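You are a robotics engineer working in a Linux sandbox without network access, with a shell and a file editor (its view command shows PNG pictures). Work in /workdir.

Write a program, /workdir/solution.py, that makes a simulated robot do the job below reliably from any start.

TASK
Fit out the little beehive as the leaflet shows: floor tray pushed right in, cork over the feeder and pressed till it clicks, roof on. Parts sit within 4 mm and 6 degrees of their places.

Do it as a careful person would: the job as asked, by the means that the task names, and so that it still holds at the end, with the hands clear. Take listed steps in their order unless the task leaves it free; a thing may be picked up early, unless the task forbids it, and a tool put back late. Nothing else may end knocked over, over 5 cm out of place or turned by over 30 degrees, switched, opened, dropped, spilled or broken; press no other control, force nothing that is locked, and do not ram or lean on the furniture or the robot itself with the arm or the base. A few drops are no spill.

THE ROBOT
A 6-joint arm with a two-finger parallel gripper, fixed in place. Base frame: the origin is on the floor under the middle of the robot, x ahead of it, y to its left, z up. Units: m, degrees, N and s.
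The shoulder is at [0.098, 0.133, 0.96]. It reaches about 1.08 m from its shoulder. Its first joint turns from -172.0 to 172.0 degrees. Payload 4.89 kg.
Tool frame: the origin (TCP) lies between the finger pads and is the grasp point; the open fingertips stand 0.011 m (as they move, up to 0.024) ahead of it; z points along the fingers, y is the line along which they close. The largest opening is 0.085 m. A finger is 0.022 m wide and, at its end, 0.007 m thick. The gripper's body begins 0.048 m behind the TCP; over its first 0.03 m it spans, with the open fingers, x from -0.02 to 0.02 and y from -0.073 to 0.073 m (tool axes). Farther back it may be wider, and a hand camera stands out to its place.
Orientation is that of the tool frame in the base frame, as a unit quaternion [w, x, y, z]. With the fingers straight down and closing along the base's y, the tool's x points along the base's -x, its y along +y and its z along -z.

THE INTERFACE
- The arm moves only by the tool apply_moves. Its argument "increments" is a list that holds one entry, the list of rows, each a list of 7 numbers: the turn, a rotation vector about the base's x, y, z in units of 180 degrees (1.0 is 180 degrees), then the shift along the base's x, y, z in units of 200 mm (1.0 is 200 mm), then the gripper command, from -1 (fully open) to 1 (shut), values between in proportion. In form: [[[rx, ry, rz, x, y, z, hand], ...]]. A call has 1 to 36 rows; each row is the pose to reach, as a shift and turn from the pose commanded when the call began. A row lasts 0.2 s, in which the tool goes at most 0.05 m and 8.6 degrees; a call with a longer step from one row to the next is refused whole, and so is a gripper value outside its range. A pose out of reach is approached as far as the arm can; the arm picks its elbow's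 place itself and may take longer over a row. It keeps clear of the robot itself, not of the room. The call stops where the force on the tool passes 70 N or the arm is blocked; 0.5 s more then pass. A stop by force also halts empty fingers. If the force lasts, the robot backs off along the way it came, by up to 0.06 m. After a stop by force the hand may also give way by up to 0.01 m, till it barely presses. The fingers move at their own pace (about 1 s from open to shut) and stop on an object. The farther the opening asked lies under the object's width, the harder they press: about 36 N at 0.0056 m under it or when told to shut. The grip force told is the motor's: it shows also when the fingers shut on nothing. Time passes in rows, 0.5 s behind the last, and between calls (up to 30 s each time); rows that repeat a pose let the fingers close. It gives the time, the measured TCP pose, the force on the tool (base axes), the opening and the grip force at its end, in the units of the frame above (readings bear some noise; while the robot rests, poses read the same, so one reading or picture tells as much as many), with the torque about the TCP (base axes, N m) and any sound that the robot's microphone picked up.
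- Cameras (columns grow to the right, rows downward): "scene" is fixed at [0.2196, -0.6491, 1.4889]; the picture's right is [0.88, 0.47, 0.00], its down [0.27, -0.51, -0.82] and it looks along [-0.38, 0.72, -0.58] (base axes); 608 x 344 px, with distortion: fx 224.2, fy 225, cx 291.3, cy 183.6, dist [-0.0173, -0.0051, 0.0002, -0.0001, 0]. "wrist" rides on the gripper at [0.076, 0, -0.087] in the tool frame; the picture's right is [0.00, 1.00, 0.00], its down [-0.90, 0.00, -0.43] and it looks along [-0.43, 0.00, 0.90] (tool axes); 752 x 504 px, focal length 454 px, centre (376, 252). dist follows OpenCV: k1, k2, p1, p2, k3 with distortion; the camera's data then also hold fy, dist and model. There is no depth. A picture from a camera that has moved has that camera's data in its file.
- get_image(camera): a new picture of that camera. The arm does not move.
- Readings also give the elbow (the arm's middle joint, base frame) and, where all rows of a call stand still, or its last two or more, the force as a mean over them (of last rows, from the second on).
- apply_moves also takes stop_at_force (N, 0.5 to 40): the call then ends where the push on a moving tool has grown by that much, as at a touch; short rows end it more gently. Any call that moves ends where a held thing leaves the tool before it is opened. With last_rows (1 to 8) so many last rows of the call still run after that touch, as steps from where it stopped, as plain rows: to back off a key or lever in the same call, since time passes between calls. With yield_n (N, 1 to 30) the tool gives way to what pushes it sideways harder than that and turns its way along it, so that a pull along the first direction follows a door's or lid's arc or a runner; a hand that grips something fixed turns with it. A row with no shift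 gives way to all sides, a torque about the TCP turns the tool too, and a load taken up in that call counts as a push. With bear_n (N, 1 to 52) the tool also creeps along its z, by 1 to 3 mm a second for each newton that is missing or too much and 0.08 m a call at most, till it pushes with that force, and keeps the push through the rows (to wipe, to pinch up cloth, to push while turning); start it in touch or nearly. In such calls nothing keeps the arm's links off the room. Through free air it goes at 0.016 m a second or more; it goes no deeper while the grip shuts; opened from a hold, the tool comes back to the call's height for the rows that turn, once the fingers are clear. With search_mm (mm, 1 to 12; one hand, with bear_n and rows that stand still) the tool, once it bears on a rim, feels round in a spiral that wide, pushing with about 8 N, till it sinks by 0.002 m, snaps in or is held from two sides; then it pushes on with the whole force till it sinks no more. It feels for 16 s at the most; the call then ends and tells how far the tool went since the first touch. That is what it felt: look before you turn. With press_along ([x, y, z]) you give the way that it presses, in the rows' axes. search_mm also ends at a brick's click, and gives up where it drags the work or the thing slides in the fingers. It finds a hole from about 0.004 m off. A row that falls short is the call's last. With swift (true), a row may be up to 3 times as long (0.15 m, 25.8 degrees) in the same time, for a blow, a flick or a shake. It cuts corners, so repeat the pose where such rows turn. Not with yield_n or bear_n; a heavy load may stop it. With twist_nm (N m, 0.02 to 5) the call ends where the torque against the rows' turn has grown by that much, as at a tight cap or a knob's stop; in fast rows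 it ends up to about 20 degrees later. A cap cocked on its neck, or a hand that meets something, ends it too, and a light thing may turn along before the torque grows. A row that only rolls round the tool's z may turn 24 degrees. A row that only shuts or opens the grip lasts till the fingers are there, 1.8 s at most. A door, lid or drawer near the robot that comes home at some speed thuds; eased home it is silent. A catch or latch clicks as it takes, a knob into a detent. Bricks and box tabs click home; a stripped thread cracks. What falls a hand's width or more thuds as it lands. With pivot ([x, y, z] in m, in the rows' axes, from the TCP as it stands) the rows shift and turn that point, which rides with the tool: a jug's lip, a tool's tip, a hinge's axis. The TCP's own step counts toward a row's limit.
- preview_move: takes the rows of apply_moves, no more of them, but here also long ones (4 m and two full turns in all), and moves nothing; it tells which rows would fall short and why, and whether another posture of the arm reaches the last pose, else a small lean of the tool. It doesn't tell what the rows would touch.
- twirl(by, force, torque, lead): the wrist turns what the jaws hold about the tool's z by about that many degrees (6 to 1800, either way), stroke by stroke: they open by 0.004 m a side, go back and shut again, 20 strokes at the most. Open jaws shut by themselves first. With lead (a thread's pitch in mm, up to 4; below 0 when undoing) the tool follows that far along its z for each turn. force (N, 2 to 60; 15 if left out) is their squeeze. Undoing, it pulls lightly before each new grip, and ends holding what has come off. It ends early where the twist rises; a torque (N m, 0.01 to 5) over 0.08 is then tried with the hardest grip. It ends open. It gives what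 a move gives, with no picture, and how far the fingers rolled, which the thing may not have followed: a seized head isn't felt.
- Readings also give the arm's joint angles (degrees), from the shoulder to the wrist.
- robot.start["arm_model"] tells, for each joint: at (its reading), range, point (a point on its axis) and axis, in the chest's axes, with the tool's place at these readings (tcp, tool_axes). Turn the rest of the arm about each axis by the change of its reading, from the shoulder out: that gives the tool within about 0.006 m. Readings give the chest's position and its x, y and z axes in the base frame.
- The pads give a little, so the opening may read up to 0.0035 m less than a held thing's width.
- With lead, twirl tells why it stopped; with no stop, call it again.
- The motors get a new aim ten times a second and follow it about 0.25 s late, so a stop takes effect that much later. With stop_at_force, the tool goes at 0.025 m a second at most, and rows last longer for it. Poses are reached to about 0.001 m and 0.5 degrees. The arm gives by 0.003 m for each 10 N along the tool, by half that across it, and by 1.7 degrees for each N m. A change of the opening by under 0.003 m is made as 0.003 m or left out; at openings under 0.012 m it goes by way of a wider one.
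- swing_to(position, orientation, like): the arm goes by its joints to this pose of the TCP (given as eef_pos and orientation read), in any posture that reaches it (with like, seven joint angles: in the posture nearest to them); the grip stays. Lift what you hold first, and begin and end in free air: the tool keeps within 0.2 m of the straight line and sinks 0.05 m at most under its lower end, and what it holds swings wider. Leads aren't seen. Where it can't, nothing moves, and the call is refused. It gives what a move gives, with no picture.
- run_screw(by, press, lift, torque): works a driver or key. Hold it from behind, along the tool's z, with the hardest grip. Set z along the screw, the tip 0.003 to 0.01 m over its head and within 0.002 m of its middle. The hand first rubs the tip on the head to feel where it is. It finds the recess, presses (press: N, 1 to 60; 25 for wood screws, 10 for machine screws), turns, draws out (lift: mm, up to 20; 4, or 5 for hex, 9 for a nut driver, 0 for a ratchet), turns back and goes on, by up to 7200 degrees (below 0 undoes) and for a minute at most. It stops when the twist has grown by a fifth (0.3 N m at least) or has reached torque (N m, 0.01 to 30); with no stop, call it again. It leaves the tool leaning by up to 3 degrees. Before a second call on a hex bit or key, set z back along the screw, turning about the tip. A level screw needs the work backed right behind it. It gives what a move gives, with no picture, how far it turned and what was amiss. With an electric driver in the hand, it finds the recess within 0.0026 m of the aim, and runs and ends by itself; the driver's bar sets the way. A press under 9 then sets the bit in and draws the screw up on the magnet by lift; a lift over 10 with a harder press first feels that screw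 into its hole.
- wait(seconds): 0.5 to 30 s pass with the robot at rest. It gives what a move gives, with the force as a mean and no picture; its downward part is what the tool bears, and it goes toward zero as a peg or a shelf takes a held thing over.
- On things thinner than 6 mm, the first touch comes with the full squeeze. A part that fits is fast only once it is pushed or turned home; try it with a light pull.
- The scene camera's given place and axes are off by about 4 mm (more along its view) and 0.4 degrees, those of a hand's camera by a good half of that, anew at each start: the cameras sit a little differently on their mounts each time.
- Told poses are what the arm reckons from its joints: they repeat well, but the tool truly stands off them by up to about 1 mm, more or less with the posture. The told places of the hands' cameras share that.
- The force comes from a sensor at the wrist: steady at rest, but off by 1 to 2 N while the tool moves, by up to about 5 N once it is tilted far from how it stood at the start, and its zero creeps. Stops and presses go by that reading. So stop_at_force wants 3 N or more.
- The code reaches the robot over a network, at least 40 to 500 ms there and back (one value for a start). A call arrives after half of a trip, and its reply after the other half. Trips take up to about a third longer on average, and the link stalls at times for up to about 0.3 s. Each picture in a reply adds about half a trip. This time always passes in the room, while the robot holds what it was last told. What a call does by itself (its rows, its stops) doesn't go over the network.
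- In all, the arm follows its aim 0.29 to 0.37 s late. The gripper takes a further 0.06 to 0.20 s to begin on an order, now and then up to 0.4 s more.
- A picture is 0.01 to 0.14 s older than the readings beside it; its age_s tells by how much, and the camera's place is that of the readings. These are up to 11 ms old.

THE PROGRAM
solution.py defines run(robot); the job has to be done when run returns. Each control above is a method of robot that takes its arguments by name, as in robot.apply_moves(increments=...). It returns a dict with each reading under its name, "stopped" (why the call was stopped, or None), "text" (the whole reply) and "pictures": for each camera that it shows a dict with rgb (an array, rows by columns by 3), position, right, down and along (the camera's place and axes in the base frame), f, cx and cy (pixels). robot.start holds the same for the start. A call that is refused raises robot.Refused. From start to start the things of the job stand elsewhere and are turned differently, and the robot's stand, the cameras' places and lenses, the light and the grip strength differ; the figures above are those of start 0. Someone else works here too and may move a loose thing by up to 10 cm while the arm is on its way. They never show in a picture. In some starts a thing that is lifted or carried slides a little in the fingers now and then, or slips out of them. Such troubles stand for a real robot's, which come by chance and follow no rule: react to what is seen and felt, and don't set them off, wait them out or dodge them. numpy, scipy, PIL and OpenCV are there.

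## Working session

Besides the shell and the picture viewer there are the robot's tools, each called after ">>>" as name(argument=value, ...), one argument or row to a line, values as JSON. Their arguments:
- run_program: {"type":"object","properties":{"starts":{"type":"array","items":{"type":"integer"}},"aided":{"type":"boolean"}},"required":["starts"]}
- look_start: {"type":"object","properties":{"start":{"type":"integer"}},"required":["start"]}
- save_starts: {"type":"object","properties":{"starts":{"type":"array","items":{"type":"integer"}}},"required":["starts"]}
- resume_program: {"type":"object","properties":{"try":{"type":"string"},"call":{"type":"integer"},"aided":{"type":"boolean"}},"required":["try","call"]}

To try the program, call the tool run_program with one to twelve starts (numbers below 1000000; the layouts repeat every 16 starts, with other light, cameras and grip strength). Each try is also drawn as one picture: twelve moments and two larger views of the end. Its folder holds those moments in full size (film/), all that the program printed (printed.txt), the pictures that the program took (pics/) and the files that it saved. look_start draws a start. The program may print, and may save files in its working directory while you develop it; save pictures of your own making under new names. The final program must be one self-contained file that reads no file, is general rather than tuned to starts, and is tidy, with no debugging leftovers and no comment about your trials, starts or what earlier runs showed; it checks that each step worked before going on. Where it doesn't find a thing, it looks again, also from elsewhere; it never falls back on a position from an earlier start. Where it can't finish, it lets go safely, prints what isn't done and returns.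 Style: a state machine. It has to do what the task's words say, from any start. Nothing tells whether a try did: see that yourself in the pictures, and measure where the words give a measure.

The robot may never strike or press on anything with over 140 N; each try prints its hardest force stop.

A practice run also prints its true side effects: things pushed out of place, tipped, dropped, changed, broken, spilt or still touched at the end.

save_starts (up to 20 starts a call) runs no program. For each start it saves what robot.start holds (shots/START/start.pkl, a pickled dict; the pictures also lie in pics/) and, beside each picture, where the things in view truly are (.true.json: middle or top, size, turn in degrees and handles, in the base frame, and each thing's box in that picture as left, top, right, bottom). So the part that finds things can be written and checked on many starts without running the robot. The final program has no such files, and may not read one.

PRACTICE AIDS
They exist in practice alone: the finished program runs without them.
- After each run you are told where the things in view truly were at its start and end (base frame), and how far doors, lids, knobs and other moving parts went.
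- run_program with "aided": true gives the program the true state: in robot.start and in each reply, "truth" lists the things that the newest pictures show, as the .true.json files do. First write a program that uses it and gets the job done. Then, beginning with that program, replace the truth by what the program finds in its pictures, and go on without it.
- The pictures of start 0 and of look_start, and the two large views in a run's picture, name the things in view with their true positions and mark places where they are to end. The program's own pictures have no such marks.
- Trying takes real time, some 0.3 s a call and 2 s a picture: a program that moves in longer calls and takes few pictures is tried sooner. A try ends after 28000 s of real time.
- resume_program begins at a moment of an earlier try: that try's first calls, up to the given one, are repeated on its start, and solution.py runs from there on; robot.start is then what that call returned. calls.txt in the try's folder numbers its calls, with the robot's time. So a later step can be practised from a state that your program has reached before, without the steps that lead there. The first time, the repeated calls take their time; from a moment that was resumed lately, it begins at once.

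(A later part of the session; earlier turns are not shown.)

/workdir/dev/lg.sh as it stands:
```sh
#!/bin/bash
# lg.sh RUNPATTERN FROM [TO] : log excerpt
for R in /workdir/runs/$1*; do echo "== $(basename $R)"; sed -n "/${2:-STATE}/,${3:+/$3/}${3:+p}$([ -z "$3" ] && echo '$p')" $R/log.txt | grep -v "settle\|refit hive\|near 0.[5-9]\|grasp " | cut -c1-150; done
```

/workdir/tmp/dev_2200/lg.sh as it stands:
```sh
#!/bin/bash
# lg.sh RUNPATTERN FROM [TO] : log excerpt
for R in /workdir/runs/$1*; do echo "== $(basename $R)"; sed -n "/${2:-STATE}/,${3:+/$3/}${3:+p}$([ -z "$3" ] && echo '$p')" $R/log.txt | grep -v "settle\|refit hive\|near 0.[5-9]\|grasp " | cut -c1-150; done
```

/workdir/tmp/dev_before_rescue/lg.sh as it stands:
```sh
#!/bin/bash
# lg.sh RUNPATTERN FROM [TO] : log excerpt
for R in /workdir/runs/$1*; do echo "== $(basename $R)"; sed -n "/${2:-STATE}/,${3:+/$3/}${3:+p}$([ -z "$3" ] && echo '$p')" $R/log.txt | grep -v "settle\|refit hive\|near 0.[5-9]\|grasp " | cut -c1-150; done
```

```bash
cd /workdir; dev/lg.sh 028_start8 "STATE put the excl" "missed" | head -50; dev/lg.sh 028_start9 "STATE put the excl" "missed"| head -36; dev/lg.sh 028_start7 "STATE put the frame 3" "STATE put the frame 4" | head -50
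```

```text
== 028_start8
#124 v38 t294 STATE put the excluder in
#127 v39 t300 refit excluder [-0.2 3.2 0.1|-0.0 1.0 -0.1] 0.7329 187
#131 v40 t307 grip excluder 0.0039 30.9 [-0.93  1.11  1.01]
#131 v40 t307 draw out [0.0 0.0 40.0|0.0 0.0 0.0]
#133 v41 t310 hold excluder 0.5623 147 [0.4 0.1 0.1|-0.3 0.1 0.3]
#133 v41 t310 slid excluder 0.8152 147 [2.2 0.0 -0.7|-0.4 0.2 0.2]
#133 v41 t310 sight 231
#135 v42 t318 hold excluder 0.5899 147 [-0.3 0.0 0.0|0.3 -0.1 0.0]
#135 v42 t318 slid excluder 0.6941 146 [-1.4 0.3 3.1|-0.4 -2.5 0.1]
#135 v42 t318 slid excluder 0.8357 95 [-2.6 0.1 -1.7|0.0 -6.3 0.0]
#146 v42 t337 lowered excluder [-0.2 0.1 110.2|-0.2 -0.0 0.1]
#147 v42 t338 sight 177
#148 v43 t338 hold excluder 0.8069 91 [-0.0 0.1 -0.0|-0.1 -0.0 -0.1]
#151 v43 t345 lowered excluder [-0.2 0.1 110.5|0.0 -0.0 -0.1]
#152 v43 t346 sight 176
#153 v44 t346 hold excluder 0.8049 93 [-0.0 0.2 -0.0|-0.1 0.0 -0.1]
#155 v44 t351 lowered excluder [0.7 0.6 110.4|-0.0 0.0 -0.0]
#156 v44 t353 sight 176
#157 v45 t353 hold excluder 0.8095 92 [0.0 -0.1 0.0|-0.1 -0.0 -0.1]
#159 v45 t358 lowered excluder [-1.1 -0.7 110.5|0.0 0.0 -0.0]
#160 v45 t359 sight 176
#161 v46 t359 hold excluder 0.82 91 [0.0 -0.1 0.0|-0.1 -0.0 -0.1]
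#163 v46 t365 lowered excluder [0.3 -1.1 110.6|0.0 0.0 -0.0]
#164 v46 t366 sight 176
#165 v47 t366 hold excluder 0.7961 95 [-0.0 -0.1 0.0|-0.1 0.0 -0.1]
#168 v47 t373 lowered excluder [-0.7 1.0 110.2|-0.0 0.0 -0.0]
#169 v47 t374 TROUBLE the excluder doesn't go in
#174 v47 t388 STATE put the excluder in
#182 v50 t405 refit excluder [-0.2 -4.1 6.0|-1.0 -0.1 0.7] 0.5002 224
#184 v51 t407 refit excluder [0.2 0.3 -0.1|-0.3 0.1 -0.2] 0.5125 224
#186 v52 t410 near 0.43 224
#188 v52 t414 grip excluder 0 27.9 [ 0.35 -0.19  1.06]
#190 v52 t418 TROUBLE the fingers missed the excluder
#191 v52 t421 STATE put the excluder in
#200 v56 t439 refit roof [0.1 -1.5 -1.0|-0.0 0.0 0.0] 0.5873 778
#200 v56 t439 refit rack [-1.1 0.6 0.1|-0.1 0.1 0.1] 0.5143 656
#200 v56 t439 refit gate holder [1.2 1.3 0.4|0.4 -0.0 0.6] 0.5873 507
#200 v56 t439 refit cork [1.1 1.0 -0.1|-0.0 -0.0 -0.2] 0.491 164
#200 v56 t439 anyhow excluder 0.223 [703.6 -79.9 812.8|72.2 -35.0 -34.3] 0.2586 919 -0.004983
#220 v66 t487 refit roof [-0.1 1.1 0.4|-0.0 -0.0 0.0] 0.7438 806
#220 v66 t487 refit crown board [-0.3 0.1 0.0|0.0 -0.0 0.0] 0.7224 793
#220 v66 t487 refit feeder [-0.3 -0.2 -0.1|-0.0 -0.0 -0.1] 0.7631 533
#220 v66 t487 refit rack [0.4 -0.4 0.4|0.0 -0.0 -0.1] 0.6545 354
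#220 v66 t487 refit gate holder [-1.2 0.7 0.5|-0.0 0.0 -0.1] 0.5775 265
#220 v66 t487 anyhow excluder 0.8745 [615.9 489.1 744.7|-32.2 -14.3 -131.2] 0.506 956 0.003175
#224 v68 t524 refit roof [0.1 -1.0 -0.3|0.0 0.0 0.0] 0.5775 829
#224 v68 t524 refit rack [-0.6 0.4 -0.4|-0.0 0.0 0.1] 0.5103 717
#224 v68 t524 refit gate holder [1.3 -0.6 -0.6|0.0 -0.0 0.0] 0.5942 530
#224 v68 t524 refit cork [0.1 0.2 -0.0|-0.0 -0.0 -0.7] 0.5049 188
== 028_start9
#156 v54 t449 STATE put the excluder in
#159 v55 t455 refit excluder [1.2 4.5 0.1|0.1 0.1 0.1] 0.7905 177
#163 v56 t462 grip excluder 0.0041 41.4 [-1.62  0.5   0.47]
#163 v56 t462 draw out [0.0 0.0 35.0|0.0 0.0 0.0]
#165 v57 t465 hold excluder 0.4795 121 [0.0 0.9 0.0|-0.3 -0.0 0.1]
#165 v57 t465 slid excluder 0.9016 121 [4.0 1.0 0.2|-0.8 0.2 0.1]
#165 v57 t465 sight 239
#167 v58 t472 hold excluder 0.4626 121 [-0.1 0.1 0.0|-0.0 -0.0 0.1]
#167 v58 t472 slid excluder 0.6341 121 [-0.1 0.3 10.2|0.3 -1.4 0.1]
#167 v58 t472 slid excluder 0.8051 70 [-2.4 0.2 7.3|-0.9 -7.0 0.0]
#167 v58 t472 STATE put the excluder in
#167 v58 t472 sight 172
#169 v59 t475 hold excluder 0.7395 68 [0.1 -0.1 0.0|-0.1 0.1 -0.0]
#174 v59 t485 lowered excluder [-0.3 -0.0 106.0|-0.1 -0.0 -0.1]
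#175 v59 t486 sight 172
#176 v60 t486 hold excluder 0.7917 68 [0.0 -0.2 0.0|-0.0 0.0 0.0]
#184 v60 t501 lowered excluder [0.4 -0.6 105.8|-0.3 -0.3 -0.1]
#185 v60 t502 sight 172
#186 v61 t502 hold excluder 0.7703 73 [0.0 0.0 0.0|0.0 0.0 0.0]
#196 v61 t520 lowered excluder [0.9 0.4 106.1|-0.1 -0.0 -0.0]
#197 v61 t521 sight 172
#198 v62 t521 hold excluder 0.7815 70 [0.1 0.1 0.0|0.1 0.1 0.0]
#201 v62 t528 lowered excluder [-0.6 -0.6 106.4|-0.1 -0.0 0.1]
#202 v62 t529 sight 172
#203 v63 t529 hold excluder 0.7764 70 [0.1 -0.0 0.0|0.0 0.1 0.0]
#206 v63 t536 lowered excluder [0.7 -1.2 106.1|-0.1 0.1 -0.1]
#207 v63 t538 sight 172
#208 v64 t538 hold excluder 0.7791 67 [-0.0 -0.5 -0.0|0.1 -0.0 -0.0]
#210 v64 t543 lowered excluder [-0.8 0.6 105.9|0.1 0.1 0.0]
#211 v64 t545 TROUBLE the excluder doesn't go in
#216 v64 t560 STATE put the excluder in
#224 v67 t576 refit excluder [-2.8 -10.9 -0.6|-3.4 0.2 -0.1] 0.5461 224
#228 v68 t583 grip excluder 0 36.1 [-0.62 -0.23  0.64]
#230 v68 t587 TROUBLE the fingers missed the excluder
#231 v68 t590 STATE put the excluder in
== 028_start7
#205 v61 t476 STATE put the frame 3 in
#208 v62 t480 refit frame 3 [-0.7 -1.3 0.8|-0.2 0.0 -0.0] 0.9099 100
#212 v63 t486 grip frame 3 0.0181 40.7 [0.12 0.65 0.5 ]
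#212 v63 t486 draw out [0.0 0.0 35.0|0.0 0.0 0.0]
#214 v64 t489 hold frame 3 0.8806 77 [-0.3 -0.5 0.1|-0.0 0.1 -0.0]
#214 v64 t489 sight 183
#216 v65 t493 hold frame 3 0.8284 77 [-0.5 -0.1 0.0|-0.0 -0.0 -0.1]
#221 v65 t506 lowered frame 3 [0.3 0.4 18.4|0.1 -0.1 0.2]
#222 v65 t509 sight 183
#223 v66 t509 hold frame 3 0.8401 77 [-0.2 -0.1 -0.0|0.0 -0.1 -0.2]
#230 v66 t524 lowered frame 3 [-0.5 -0.3 18.6|-0.1 0.2 -0.3]
#231 v66 t527 sight 183
#232 v67 t527 hold frame 3 0.8057 77 [-0.5 -0.2 -0.1|-0.0 -0.0 -0.1]
#238 v67 t540 lowered frame 3 [-0.5 -0.1 17.5|0.1 -0.1 -0.2]
#239 v67 t543 sight 183
#240 v68 t543 hold frame 3 0.8266 77 [-0.4 -0.2 -0.2|-0.0 -0.1 -0.1]
#247 v68 t558 lowered frame 3 [0.7 -0.1 18.4|-0.1 0.1 -0.1]
#248 v68 t561 sight 183
#249 v69 t561 hold frame 3 0.8338 78 [-0.4 -0.1 0.0|0.0 -0.0 -0.1]
#254 v69 t574 lowered frame 3 [-0.9 1.9 19.2|0.2 -0.1 -0.2]
#255 v69 t576 sight 183
#256 v70 t576 hold frame 3 0.8348 77 [-0.4 0.0 -0.0|-0.0 -0.1 -0.1]
#261 v70 t589 lowered frame 3 [0.8 -0.1 17.9|0.2 -0.1 0.3]
#262 v70 t592 TROUBLE the frame 3 doesn't go in
#267 v70 t606 STATE put the frame 3 in
#275 v73 t620 refit frame 3 [-5.0 -0.2 0.4|-0.1 3.5 0.1] 0.9512 118
#279 v74 t626 grip frame 3 0.0184 40.8 [-0.2   0.69  0.33]
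#279 v74 t626 draw out [17.9 0.0 35.8|0.0 0.0 0.0]
#281 v75 t629 hold frame 3 0.9032 77 [-0.1 0.1 0.1|0.0 -0.0 -0.1]
#281 v75 t629 sight 185
#283 v76 t634 hold frame 3 0.8306 77 [-0.3 0.1 -0.3|0.0 -0.1 -0.1]
#288 v76 t646 lowered frame 3 [-0.6 0.1 18.0|0.1 0.3 -0.0]
#289 v76 t649 sight 186
#290 v77 t649 hold frame 3 0.8314 77 [-0.3 -0.2 -0.1|-0.0 -0.1 -0.0]
#293 v77 t659 lowered frame 3 [-0.5 0.7 18.3|0.2 0.3 0.1]
#294 v77 t662 sight 185
#295 v78 t662 hold frame 3 0.8366 78 [-0.1 0.4 -0.1|0.0 -0.1 -0.1]
#300 v78 t676 lowered frame 3 [-0.6 -0.4 6.5|0.1 0.2 0.1]
#303 v79 t679 refit frame 3 [0.2 -0.3 1.7|0.0 0.0 -0.2] 0.8936 88
#303 v79 t679 sits frame 3 True [0.2 -0.3 1.7|0.0 0.0 -0.2]
#303 v79 t679 STATE put the frame 4 in
```

```bash
cd /workdir; wc -l dev/p*.py; cat dev/build.sh; cat dev/dbg.py; ls runs | tail -20
```

```text
   228 dev/p1_geom.py
   120 dev/p2_parts.py
   240 dev/p3_view.py
   177 dev/p4_arm.py
   156 dev/p5_find.py
   228 dev/p6_things.py
   260 dev/p7_scene.py
   384 dev/p8_skills.py
   401 dev/p9_job.py
    44 dev/planefit.py
  2238 total
#!/bin/bash
cd /workdir; cat dev/p[0-9]_*.py "$@" > solution.py; python3 -m py_compile solution.py && wc -l solution.py

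import pickle, time
np.set_printoptions(precision=3,suppress=True,linewidth=200)
_n=[0]; _A=[None]; _calls=[0]; LOUD=[True]; _log=open('log.txt','w')
def _fmt(a):
    if isinstance(a,Thing): return a.name
    if isinstance(a,np.ndarray) and a.shape==(4,4):
        return '[%s|%s]'%(' '.join('%.1f'%x for x in a[:3,3]*1000),' '.join('%.1f'%x for x in np.degrees(rotvec(a))))
    if isinstance(a,(float,np.floating)): return '%.4g'%a
    return str(a)
def note(*a):
    if a[0]=='refit': a=(a[0],a[1],inv(a[1].pose)@a[2])+a[3:]
    if a[0]=='hold': a=a[:2]+a[3:]
    print('#%d v%d t%.0f'%(_calls[0],_n[0]-1,_A[0].reply.get('time',0) if _A[0] else 0),*map(_fmt,a),file=_log,flush=True)
def _picture(self):
    o=self.robot.get_image(camera="wrist"); P=o['pictures']['wrist']; _calls[0]+=1
    J=globals().get('_J')
    st=None if J is None else dict(poses={n:t.pose for n,t in J.things.items()},held=J.held and J.held.name,hold=J.hold)
    pickle.dump(dict(pic={k:v for k,v in P.items()},truth=o.get('truth'),p=self.tool[:3,3],R=self.tool[:3,:3],opening=self.opening,q=self.reply['joint angles'],mount=self.mount.error.copy(),state=st),open(f'v_{_n[0]:03d}.pkl','wb'))
    v=View(P,self.tool,self.opening,self.mount); v.n=_n[0]; v.truth=o.get('truth'); _n[0]+=1
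    return v
Arm.picture=_picture
_read=Arm.read
def _rd(self,reply):
    _A[0]=self; r=_read(self,reply); _calls[0]+=1
    extra={k:v for k,v in reply.items() if k not in('time','eef_pos','orientation','force','moment','opening','gripper_force','joint angles','elbow','chest position','chest axes','stopped','text','pictures','truth','arm_model') and v is not None}
    extra={k:v for k,v in extra.items() if not k.startswith(('mean','joints allow','stopped'))}
    st=reply.get('stopped') or ''
    if extra or (st and 'changed by as much' not in st): note('   reply',st[:150],np.array(reply['force']),extra or '')
    print(_calls[0]-1,reply.get('text'),file=_txt,flush=True)
    return r
_txt=open('replies.txt','w')
Arm.read=_rd

_init=Job.__init__
def _ji(self,robot):
    global _J
    _init(self,robot); _J=self
Job.__init__=_ji
025_start53
025_start55
025_start57
025_start58
026_start58
027_start12
027_start15
027_start17
027_start18
027_start20
027_start3
027_start30
027_start45
027_start6
027_start7
027_start8
027_start9
028_start7
028_start8
028_start9
```

```bash
cd /workdir; cat dev/p8_skills.py
```

```text
# ---------------------------------------------------------------- looking, taking and setting down

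class Trouble(Exception):
    """Something didn't go as it should; the step may be tried again."""


STANDOFF, SPAN = 0.09, 0.04
SNUG = np.array([0.5, 5, 2]) * MM
FIRM = (0.3, 0.3, 0.3, 0.2, 0.2, 0.2)
SURVEY = ([(b, 1.0, 0.58, 55) for b in (-14, 12, 38, 64)] + [(b, 0.6, 0.5, 74) for b in (72, 46, 20, -6)]
          + [(b, 0.42, 0.42, 86) for b in (15, 55)])
SECOND_SURVEY = [(b, 0.85, 0.48, 72) for b in (-28, -3, 22, 47, 72)] + [(b, 0.48, 0.45, 85) for b in (60, 25, -10)]


class Hand:
    """The robot's skills: it looks at things, takes them, carries them and lets them go."""

    def __init__(self, robot):
        self.arm = Arm(robot)
        self.scene = Scene(self.arm.kinematics)
        self.view = None
        self.held = self.hold = self.taken = self.grasp = self.origin = None

    def load(self, sag=0):
        """Points of the tool frame that stand for what is held, and for how far it may sag if it is held off its middle."""
        if self.held is None:
            return None
        shape, tip = self.held.shape, shift(z=0.015)
        lever = abs(np.cross(move(inv(tip) @ self.hold, shape.middle), self.arm.aim[2, :3])[1])
        angles = np.linspace(-sag, sag, 5) if sag and lever > 0.04 and shape in (FRAME, FEEDER) else [0]
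        return np.vstack([move(tip @ turn(Y, angle) @ inv(tip) @ self.hold, shape.cage) for angle in angles])

    def in_sight(self, tool, *but):
        """The bodies that may hide others, with the one in the hand at this pose of the tool."""
        carried = [] if self.held in (None, *but) else [(self.held.shape, tool @ self.hold)]
        return self.scene.bodies(self.held, *but) + carried

    # moving

    def go(self, way, **options):
        """Follows a way that should be free."""
        stopped = self.arm.follow(way, **options)
        self.check_hold()
        if stopped:
            raise Trouble(f"the arm was stopped: {stopped}")

    def feel(self, target, speed, force=4.0):
        """Goes slowly toward a pose; tells whether something was in the way."""
        stopped = self.arm.follow([target], speed=speed, spin=10, stop_at_force=force)
        self.check_hold()
        return bool(stopped)

    def check_hold(self):
        if self.held is not None and self.arm.opening < max(0.6 * self.grasp.width - MM, 0.8 * MM):
            thing, self.held = self.held, None
            thing.pose, thing.lost = self.scene.fallen(thing, self.arm.tool @ self.hold), True
            raise Trouble(f"the {thing.name} slipped out of the fingers")

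    def travel(self, target):
        """Goes to a pose by a way round the things, with as much room to spare as there is."""
        bodies = self.scene.bodies(self.held)
        tries = ((0.05, 6, 0), (0.025, 50, 0), (0.01, 50, 0)) if self.held is None else ((0.02, 50, 36), (0.02, 50, 12), (0.01, 100, 0))
        for margin, count, sag in tries:
            way = self.scene.route(self.arm.aim, target, self.arm.opening, bodies, self.load(sag), margin, count)
            if way is not None:
                return self.go(way, speed=0.2 if self.held is None else 0.14)
        raise Trouble("there is no free way")

    def lift(self, height):
        self.go([self.scene.raised(self.arm.aim, self.arm.aim[2, 3] + height)], speed=0.05)

    # looking

    def look(self):
        self.view = self.arm.picture()
        return self.view

    def sweep(self, stations):
        """Pictures from high above the table, toward points given by their bearing and range from the robot."""
        kinematics, views = self.arm.kinematics, []
        for bearing, reach, distance, pitch in stations:
            target = viewing(move(planar(*kinematics.shoulder[:2], bearing), (reach, 0, 0)), distance, bearing, pitch)
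            if self.scene.table is None:
                self.go(kinematics.links(np.linspace(*kinematics.joints([self.arm.aim, target]), 30))[-1])
            else:
                self.travel(target)
            self.arm.open_to(WIDEST)
            views.append(self.look())
        return views

    def views_of(self, thing, distance, count=1):
        """Pictures from where much of the thing shows, the later ones from other sides."""
        bodies, options, views = self.scene.bodies(), [], []
        now = self.arm.kinematics.joints(self.arm.aim)[0]
        for heading, pitch, extra in itertools.product(range(0, 360, 30), (85, 65, 50, 38), (0, 0.08)):
            T = viewing(thing.middle, distance + extra, heading, pitch)
            if self.scene.room([T], WIDEST, bodies).min() > 0.025:
                shown = 0 if thing.lost else len(self.view.seen_from(T).visible(*thing.body, self.in_sight(T, thing)))
                effort = np.abs(self.arm.kinematics.joints(T)[0] - now).max() / 700 + 2 * extra + abs(pitch - 65) / 150
                options.append(((shown + 1) * (1 - effort), T))
        while options and len(views) < count:
            T = max(options, key=lambda o: o[0])[1]
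            options = [o for o in options if apart(o[1], T)[1] > 70]
            self.travel(T)
            self.arm.open_to(WIDEST)
            views.append(self.look())
        return views

    def refit(self, thing, views, start=None, sigmas=None):
        """Follows the thing's pose in new pictures; tells whether it is still about where it was."""
        T = thing.pose if start is None else start
        if sigmas is None and abs(T[2, 3] - TABLE) < 2.5 * MM and tilt_of(T) < 2:
            T, sigmas = levelled(T), (8, 8, 0.3, 0.03, 0.03, 5)
        elif sigmas is None and thing.holder is not None:
            T, sigmas = planar(*T[:2, 3], yaw_of(T), T[2, 3]), (4, 5, 1, 0.1, 0.7, 2)
        others = self.in_sight(self.arm.tool, thing)
        T, match, count = search(views, thing.shape, T, sigmas or (5, 5, 5, 3, 3, 3), others, UPRIGHT if sigmas else shift(*thing.centre))
        note("refit", thing, T, match, count)
        if match < 0.36 + 0.22 * np.exp(-count / 300) or count < 20:
            return False
        self.scene.place(thing, T)
        return True

    def spot(self, thing, views, near):
        """Tries to make out a thing in these pictures: in its holder, where it has been or was bound, or elsewhere."""
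        if thing.holder is not None:
            if (self.refit(thing.holder, views) or self.spot(thing.holder, views, near)) and self.refit(thing, views):
                return True
            thing.holder = None
        for other in self.scene.things.values():
            if other is not thing and other.pose is not None and other.holder is None and not other.lost:
                if sum(view.pixels(other.middle)[2] for view in views) > 1:
                    self.refit(other, views)
        guesses = [self.scene.seek(thing, views, near)] if self.scene.looks(thing)[1] is not None else []
        T = self.scene.seek_anyhow(thing, views, near, guesses + thing.haunts) if thing.grasps else guesses[0]
        if T is not None:
            self.scene.place(thing, T)
        return T is not None

    def find(self, thing):
        """Looks for a thing that isn't where it was: round its last place, then all over the table; then from close by."""
        near, thing.lost = thing.middle, True
        views = self.views_of(thing, 0.38, 4)
        if not (self.spot(thing, views, near)
                or any(self.spot(thing, self.sweep(stations), None) for stations in (SURVEY, SECOND_SURVEY))):
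            raise Trouble(f"the {thing.name} isn't to be seen")
        thing.haunts = [thing.pose]
        if not self.spot(thing, views + self.views_of(thing, 0.17 + thing.shape.radius, 3), thing.middle):
            thing.lost = True
            raise Trouble(f"the {thing.name} can't be made out")
        note("found", thing, thing.pose)

    def verify(self, thing, views):
        """Makes sure of a thing's pose; tells whether these pictures were enough."""
        if self.refit(thing, views):
            return True
        self.find(thing)
        return False

    def check_load(self):
        """Measures in a new picture how the thing sits in the fingers; far from the planned grasp, that is a new grasp."""
        thing, view = self.held, self.look()
        pivot = inv(self.hold) @ shift(z=0.015)
        best = fit([view], thing.shape, view.tool @ self.taken, FIRM, (), (4, 3, 3, 2, 2, 1.5), pivot)
        score, count = edge_match([view], thing.shape, best)
        note("hold", thing, best, score, count, inv(pivot) @ inv(self.taken) @ inv(view.tool) @ best @ pivot)
        for scale, start in ((1, self.hold), (1, inv(self.grasp.pose)), (2.5, self.hold), (2.5, None), (5, self.hold), (1, None)):
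            T, match, count = search([view], thing.shape, best if start is None else view.tool @ start, scale * thing.play, (), pivot)
            if match > score + 0.05 and count > 20:
                note("slid", thing, match, count, inv(pivot) @ inv(self.taken) @ inv(view.tool) @ T @ pivot)
                best, score, self.taken = T, match, inv(view.tool) @ T
            if score > 0.7:
                break
        self.hold = inv(view.tool) @ best
        if np.any(np.greater(apart(inv(self.hold), self.grasp.pose), (7 * MM, 9))):
            self.grasp = self.grasp.held_at(inv(self.hold))

    # taking and setting down

    def way_in(self, T, grasp, bodies):
        """How the open hand can come to this grasp of a thing at T: from what offset, with what room; or None."""
        at = T @ grasp.entry
        if (self.arm.kinematics.reaches([at]) and (self.scene.room([at], grasp.opening, bodies) > SNUG).all()
                and self.scene.room([at], grasp.width + 2 * MM, bodies[:-1])[0] > 0):
            along = -at[:3, 2]
            over = self.scene.raised(at, at[2, 3] + 0.07)[:3, 3] - at[:3, 3]
            for back in (STANDOFF * along, (STANDOFF * along + over) / 2, over):
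                room = self.scene.room(straight(shift(*back) @ at, at), grasp.opening, bodies)
                if (room > SNUG).all() and abs(back @ at[:3, 1]) < 0.03:
                    return back, room
        return None

    def choose(self, thing, T, grasps, usable=bool):
        """The best grasp that the thing allows at the pose T and for which usable is true, and the offset to come from."""
        bodies = self.scene.bodies(thing, *self.scene.contents(thing)) + [(thing.shape, T)]
        joints = self.arm.kinematics.joints([self.arm.aim] + [T @ g.entry for g in grasps])
        costs = [g.cost for g in grasps] + np.maximum(1 - joints[1:, 2] / 30, 0) / 2 + np.abs(joints[1:] - np.nan_to_num(joints[0])).max(1) / 900
        best, choice = np.inf, None
        for i in np.argsort(costs):
            if costs[i] < best and (way := self.way_in(T, grasps[i], bodies)) is not None:
                cost = costs[i] + max(0.0, 1 - way[1][1] / 0.02) / 2
                if cost < best and usable(grasps[i]):
                    best, choice = cost, (grasps[i], way[0])
        return choice

    def pick(self, thing, grasps, usable):
        """Lifts the thing with a grasp for which usable is true; tells False if there is none."""
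        if thing.lost:
            self.find(thing)
        for _ in range(5):
            choice, before = self.choose(thing, thing.pose, grasps, usable), thing.pose
            if choice is None:
                return False
            grasp, back = choice
            note("grasp", thing, grasp.pose, grasp.cost, back)
            self.travel(shift(*back) @ thing.pose @ grasp.entry)
            self.arm.open_to(grasp.opening)
            if self.verify(thing, [self.look()]) and np.all(np.less(apart(before @ grasp.pose, thing.pose @ grasp.pose), (6 * MM, 6))):
                self.close_on(thing, grasp, back)
                self.draw_out()
                return True
        raise Trouble(f"the {thing.name} doesn't stay where it is seen")

    def close_on(self, thing, grasp, back):
        at = thing.pose @ grasp.entry
        near = shift(*(0.032 * unit(back))) @ at
        self.go([near], speed=0.1)
        self.arm.settle(near, [(0, 0, 0.03)], 0.7 * MM, (1, 1, 1))
        _, match, count = search([self.look()], *thing.body, (1.5,) * 6, self.scene.bodies(thing), keep=0)
        note("near", match, count)
        if (match > 0.4 or count < 20) and (not self.feel(at, 0.02, 6) or apart(self.arm.tool, at)[0] < 2.5 * MM):
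            self.arm.open_to(0.0)
            note("grip", thing, self.arm.opening, self.arm.reply["gripper_force"], self.arm.force)
            if max(grasp.width - 4.5 * MM, 0.8 * MM) < self.arm.opening < grasp.width + (5 + apart(grasp.entry, grasp.pose)[1] / 3) * MM:
                self.held, self.grasp, self.hold = thing, grasp, inv(self.arm.tool) @ thing.pose
                self.taken = self.hold
                self.origin, thing.holder, thing.haunts = thing.pose, None, [thing.pose]
                return
            self.arm.open_to(grasp.opening)
        thing.lost = True
        self.go([shift(*back) @ at], speed=0.1)
        raise Trouble(f"the fingers missed the {thing.name}")

    def draw_out(self):
        """Lifts what is held until it is clear of all else, by the way that grazes least, and looks at the hold."""
        start, bodies, options = self.arm.aim, self.scene.bodies(self.held, *self.scene.contents(self.held)), []
        lengths = np.arange(0, 0.2, 0.005)[:, None]
        slants = [unit((x, y, z)) for z in (2, 0.7) for x, y in circle(0, 0, 1, 8)]
        for direction, upright in itertools.product([Z, -start[:3, 2], *slants], (0.025, 0)):
            offsets = np.minimum(lengths, upright) * Z + np.maximum(lengths - upright, 0) * direction
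            way = np.array([shift(*offset) @ start for offset in offsets])
            room = self.scene.clearances(way, self.arm.opening, bodies, self.load())
            end = np.argmax((room[:, 2] > 0.015) & (offsets[:, 2] > 0.024) | (lengths[:, 0] == lengths.max()))
            if self.arm.kinematics.reaches(way[:end + 1], at_ease=False):
                grazing = np.maximum(np.minimum(room[0], 0) - room[:end + 1], 0).sum()
                options.append((lengths[end, 0] + 10 * grazing + 0.02 * (upright == 0), way[:end + 1]))
        way = min(options, key=lambda o: o[0], default=(0, [self.scene.raised(start, start[2, 3] + 0.03)]))[1]
        note("draw out", inv(shift(*start[:3, 3])) @ shift(*way[-1][:3, 3]))
        self.go(way, speed=0.025, stop_at_force=25)
        self.check_load()

    def release(self, opening):
        """Lets go, and draws the fingers back."""
        thing, self.held = self.held, None
        self.scene.place(thing, self.arm.tool @ self.hold)
        self.arm.open_to(opening)
        self.go([self.arm.aim @ shift(z=-0.03), self.scene.raised(self.arm.aim @ shift(z=-STANDOFF), 0)], speed=0.08)
        thing.haunts = [thing.pose]

    def can_leave(self, thing, grasp, T):
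        """Whether the thing, held so, can be set down at the pose T."""
        at = T @ grasp.pose
        way = [shift(z=0.03) @ at, shift(z=1.5 * MM) @ at, at @ shift(z=-0.04), at @ shift(z=-STANDOFF)]
        bodies = self.scene.bodies(thing, *self.scene.contents(thing))
        return bool((self.scene.room(way, grasp.opening, bodies) > SNUG + (0, 6 * MM, 0)).all())

    def set_down(self, T, height=0.012):
        """Brings what is held down on the table at the pose T."""
        self.travel(shift(z=height) @ T @ inv(self.hold))
        self.feel(shift(z=-4 * MM) @ T @ inv(self.hold), 0.008)

    def put_back(self):
        """Returns what is held to where it was taken from."""
        self.set_down(self.origin, 0.03)
        self.release(self.grasp.opening)

    def free_spots(self, thing, goal):
        """Poses on the table for a thing on its way to a goal, the roomiest and handiest first."""
        points, room = self.scene.free_cells(0.03, self.scene.bodies(thing), 0.055)
        reach, to_thing, to_goal = (np.linalg.norm((points - p)[:, :2], axis=1)
                                    for p in (self.arm.kinematics.shoulder, thing.middle, goal))
        cost = 0.5 * np.abs(reach - 0.62) + 0.3 * (to_thing + to_goal) - 4 * np.minimum(room, thing.shape.radius + 0.04)
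        chosen = []
        for point in points[np.argsort(cost)]:
            if all(np.linalg.norm(point - c) > 0.07 for c in chosen):
                chosen.append(point)
        return [planar(*point[:2], yaw) for point in chosen[:16] for yaw in range(0, 360, 30)]

    def landings(self, thing, wanted):
        """For each lay of the thing, a function that tells for a grasp where to let go and where the thing will rest.

        It is to rest where one of the wanted grasps can be had, or one for the lay to follow.
        """
        spots, others = self.free_spots(thing, self.scene.things["hive"].middle), self.scene.bodies(thing)

        @functools.cache
        def serving(lay):
            return list(itertools.islice((g for g in sorted(lay.grasps, key=lambda g: g.cost) if landing(lay, g)), 60))

        @functools.cache
        def suits(lay, i):
            T = spots[i] @ lay.rest
            return self.scene.is_free(thing.shape, T, others) and self.choose(thing, T, wanted if lay.then is None else serving(lay.then))

        @functools.cache
        def landing(lay, grasp):
            for T in (T @ alike for T in lay.releases for alike in thing.turns):
                if grasp.clears_table(T):
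                    within = ~np.isnan(self.arm.kinematics.joints(np.array(spots) @ T @ grasp.pose, True)[:, 0])
                    for i in np.flatnonzero(within):
                        if self.can_leave(thing, grasp, spots[i] @ T) and suits(lay, i):
                            return spots[i] @ T, spots[i] @ lay.rest
            return None

        return [(lay, functools.partial(landing, lay)) for lay in thing.lays]

    def lay_anew(self, thing, wanted):
        """Lays the thing down so that one of the wanted grasps can be had, or else in a way that is a step toward that."""
        landings = self.landings(thing, wanted)
        if self.held is None and not any(self.pick(thing, lay.grasps, landing) for lay, landing in landings):
            return self.drag(thing, lambda T: self.choose(thing, T, wanted) or any(self.choose(thing, T, lay.grasps, f) for lay, f in landings))
        T, after = next(filter(None, (landing(self.grasp) for _, landing in landings)), (None, None))
        if T is None:
            raise Trouble(f"the {thing.name} can't be laid down as it is held")
        note("lay", thing, T, after)
        self.set_down(T)
        self.release(min(self.grasp.opening + 15 * MM, WIDEST))
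        thing.pose, thing.haunts = after, [after]
        self.verify(thing, self.views_of(thing, 0.2 + thing.shape.radius, 2))

    def drag(self, thing, handy):
        """Presses two fingertips on a thing that lies about flat, and slides it to a pose for which handy is true."""
        T, middle, bodies = thing.pose, thing.middle, self.scene.bodies(thing)
        axis = np.abs(T[2, :3]).argmax()
        normal = T[:3, axis] * np.sign(T[2, axis])
        top = middle + normal * (thing.shape.high - thing.shape.middle)[axis]
        flat = shift(z=TABLE) @ resting(thing.shape, shift(*middle) @ twist(np.r_[0, 0, 0, np.cross(normal, Z)]) @ shift(*-middle) @ T)
        presses = [shift(*top) @ shift(z=11 * MM * np.sin(np.radians(abs(lean)))) @ pointing(heading, lean) @ shift(z=-tip_ahead(SPAN))
                   for lean in (0, 15, -15, 30, -30, 45) for heading in range(0, 360, 20)]
        presses = [P for P in presses if normal[2] > 0.75 and abs(P[:3, 1] @ normal) < 0.12
                   and (self.scene.room(straight(shift(z=0.06) @ P, P), SPAN, bodies) > SNUG).all()]
        moves = itertools.product((0.04, 0.07, 0.11, 0.16, 0.23), circle(0, 0, 1, 16), (0, 30, -30, 60, -60, 100, -100))
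        for length, direction, angle in sorted(moves, key=lambda m: m[0] + abs(m[2]) / 900):
            steps = np.array([shift(*(middle[:2] + t * length * direction)) @ turn(Z, t ** 2 * angle) @ shift(*-middle[:2])
                              for t in np.linspace(0, 1, int(length / 0.008) + 4)])
            gaps = self.scene.gaps(np.array([move(M @ T, thing.shape.cage) for M in steps]), bodies, table=False).min(1)
            if presses and gaps.min() > min(gaps[0], 0) - 2 * MM and self.scene.is_free(thing.shape, steps[-1] @ flat, bodies):
                P = next((P for P in presses if (self.scene.room(steps @ P, SPAN, bodies) > SNUG).all()), None)
                if P is not None and handy(steps[-1] @ flat):
                    break
        else:
            raise Trouble(f"the {thing.name} can't be taken")
        note("drag", thing, length, direction, angle, P)
        self.travel(shift(z=0.06) @ P)
        self.arm.open_to(SPAN)
        self.go([shift(z=0.008) @ P], speed=0.05)
        self.feel(shift(z=-0.012) @ P, 0.008, 3)
        self.arm.follow(steps @ self.arm.aim, speed=0.008 if normal[2] < 0.99 else 0.02, spin=12, bear_n=5, press_along=[0, 0, -1])
        note("dragged", self.arm.force, self.arm.tool)
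        self.arm.aim = self.arm.tool
        self.lift(0.06)
        thing.pose = steps[-1] @ flat
        thing.haunts = [thing.pose]
        self.verify(thing, self.views_of(thing, 0.2 + thing.shape.radius, 2))

    def take(self, thing, usable):
        """Gets the thing into the hand with a grasp for which usable is true, laying it anew first as often as it takes."""
        for _ in range(6):
            if (self.held is thing or self.pick(thing, thing.grasps, usable)) and usable(self.grasp):
                return
            self.lay_anew(thing, list(itertools.islice(filter(usable, sorted(thing.grasps, key=lambda g: g.cost)), 30)))
        raise Trouble(f"the {thing.name} doesn't come to lie so that it can be taken")
```

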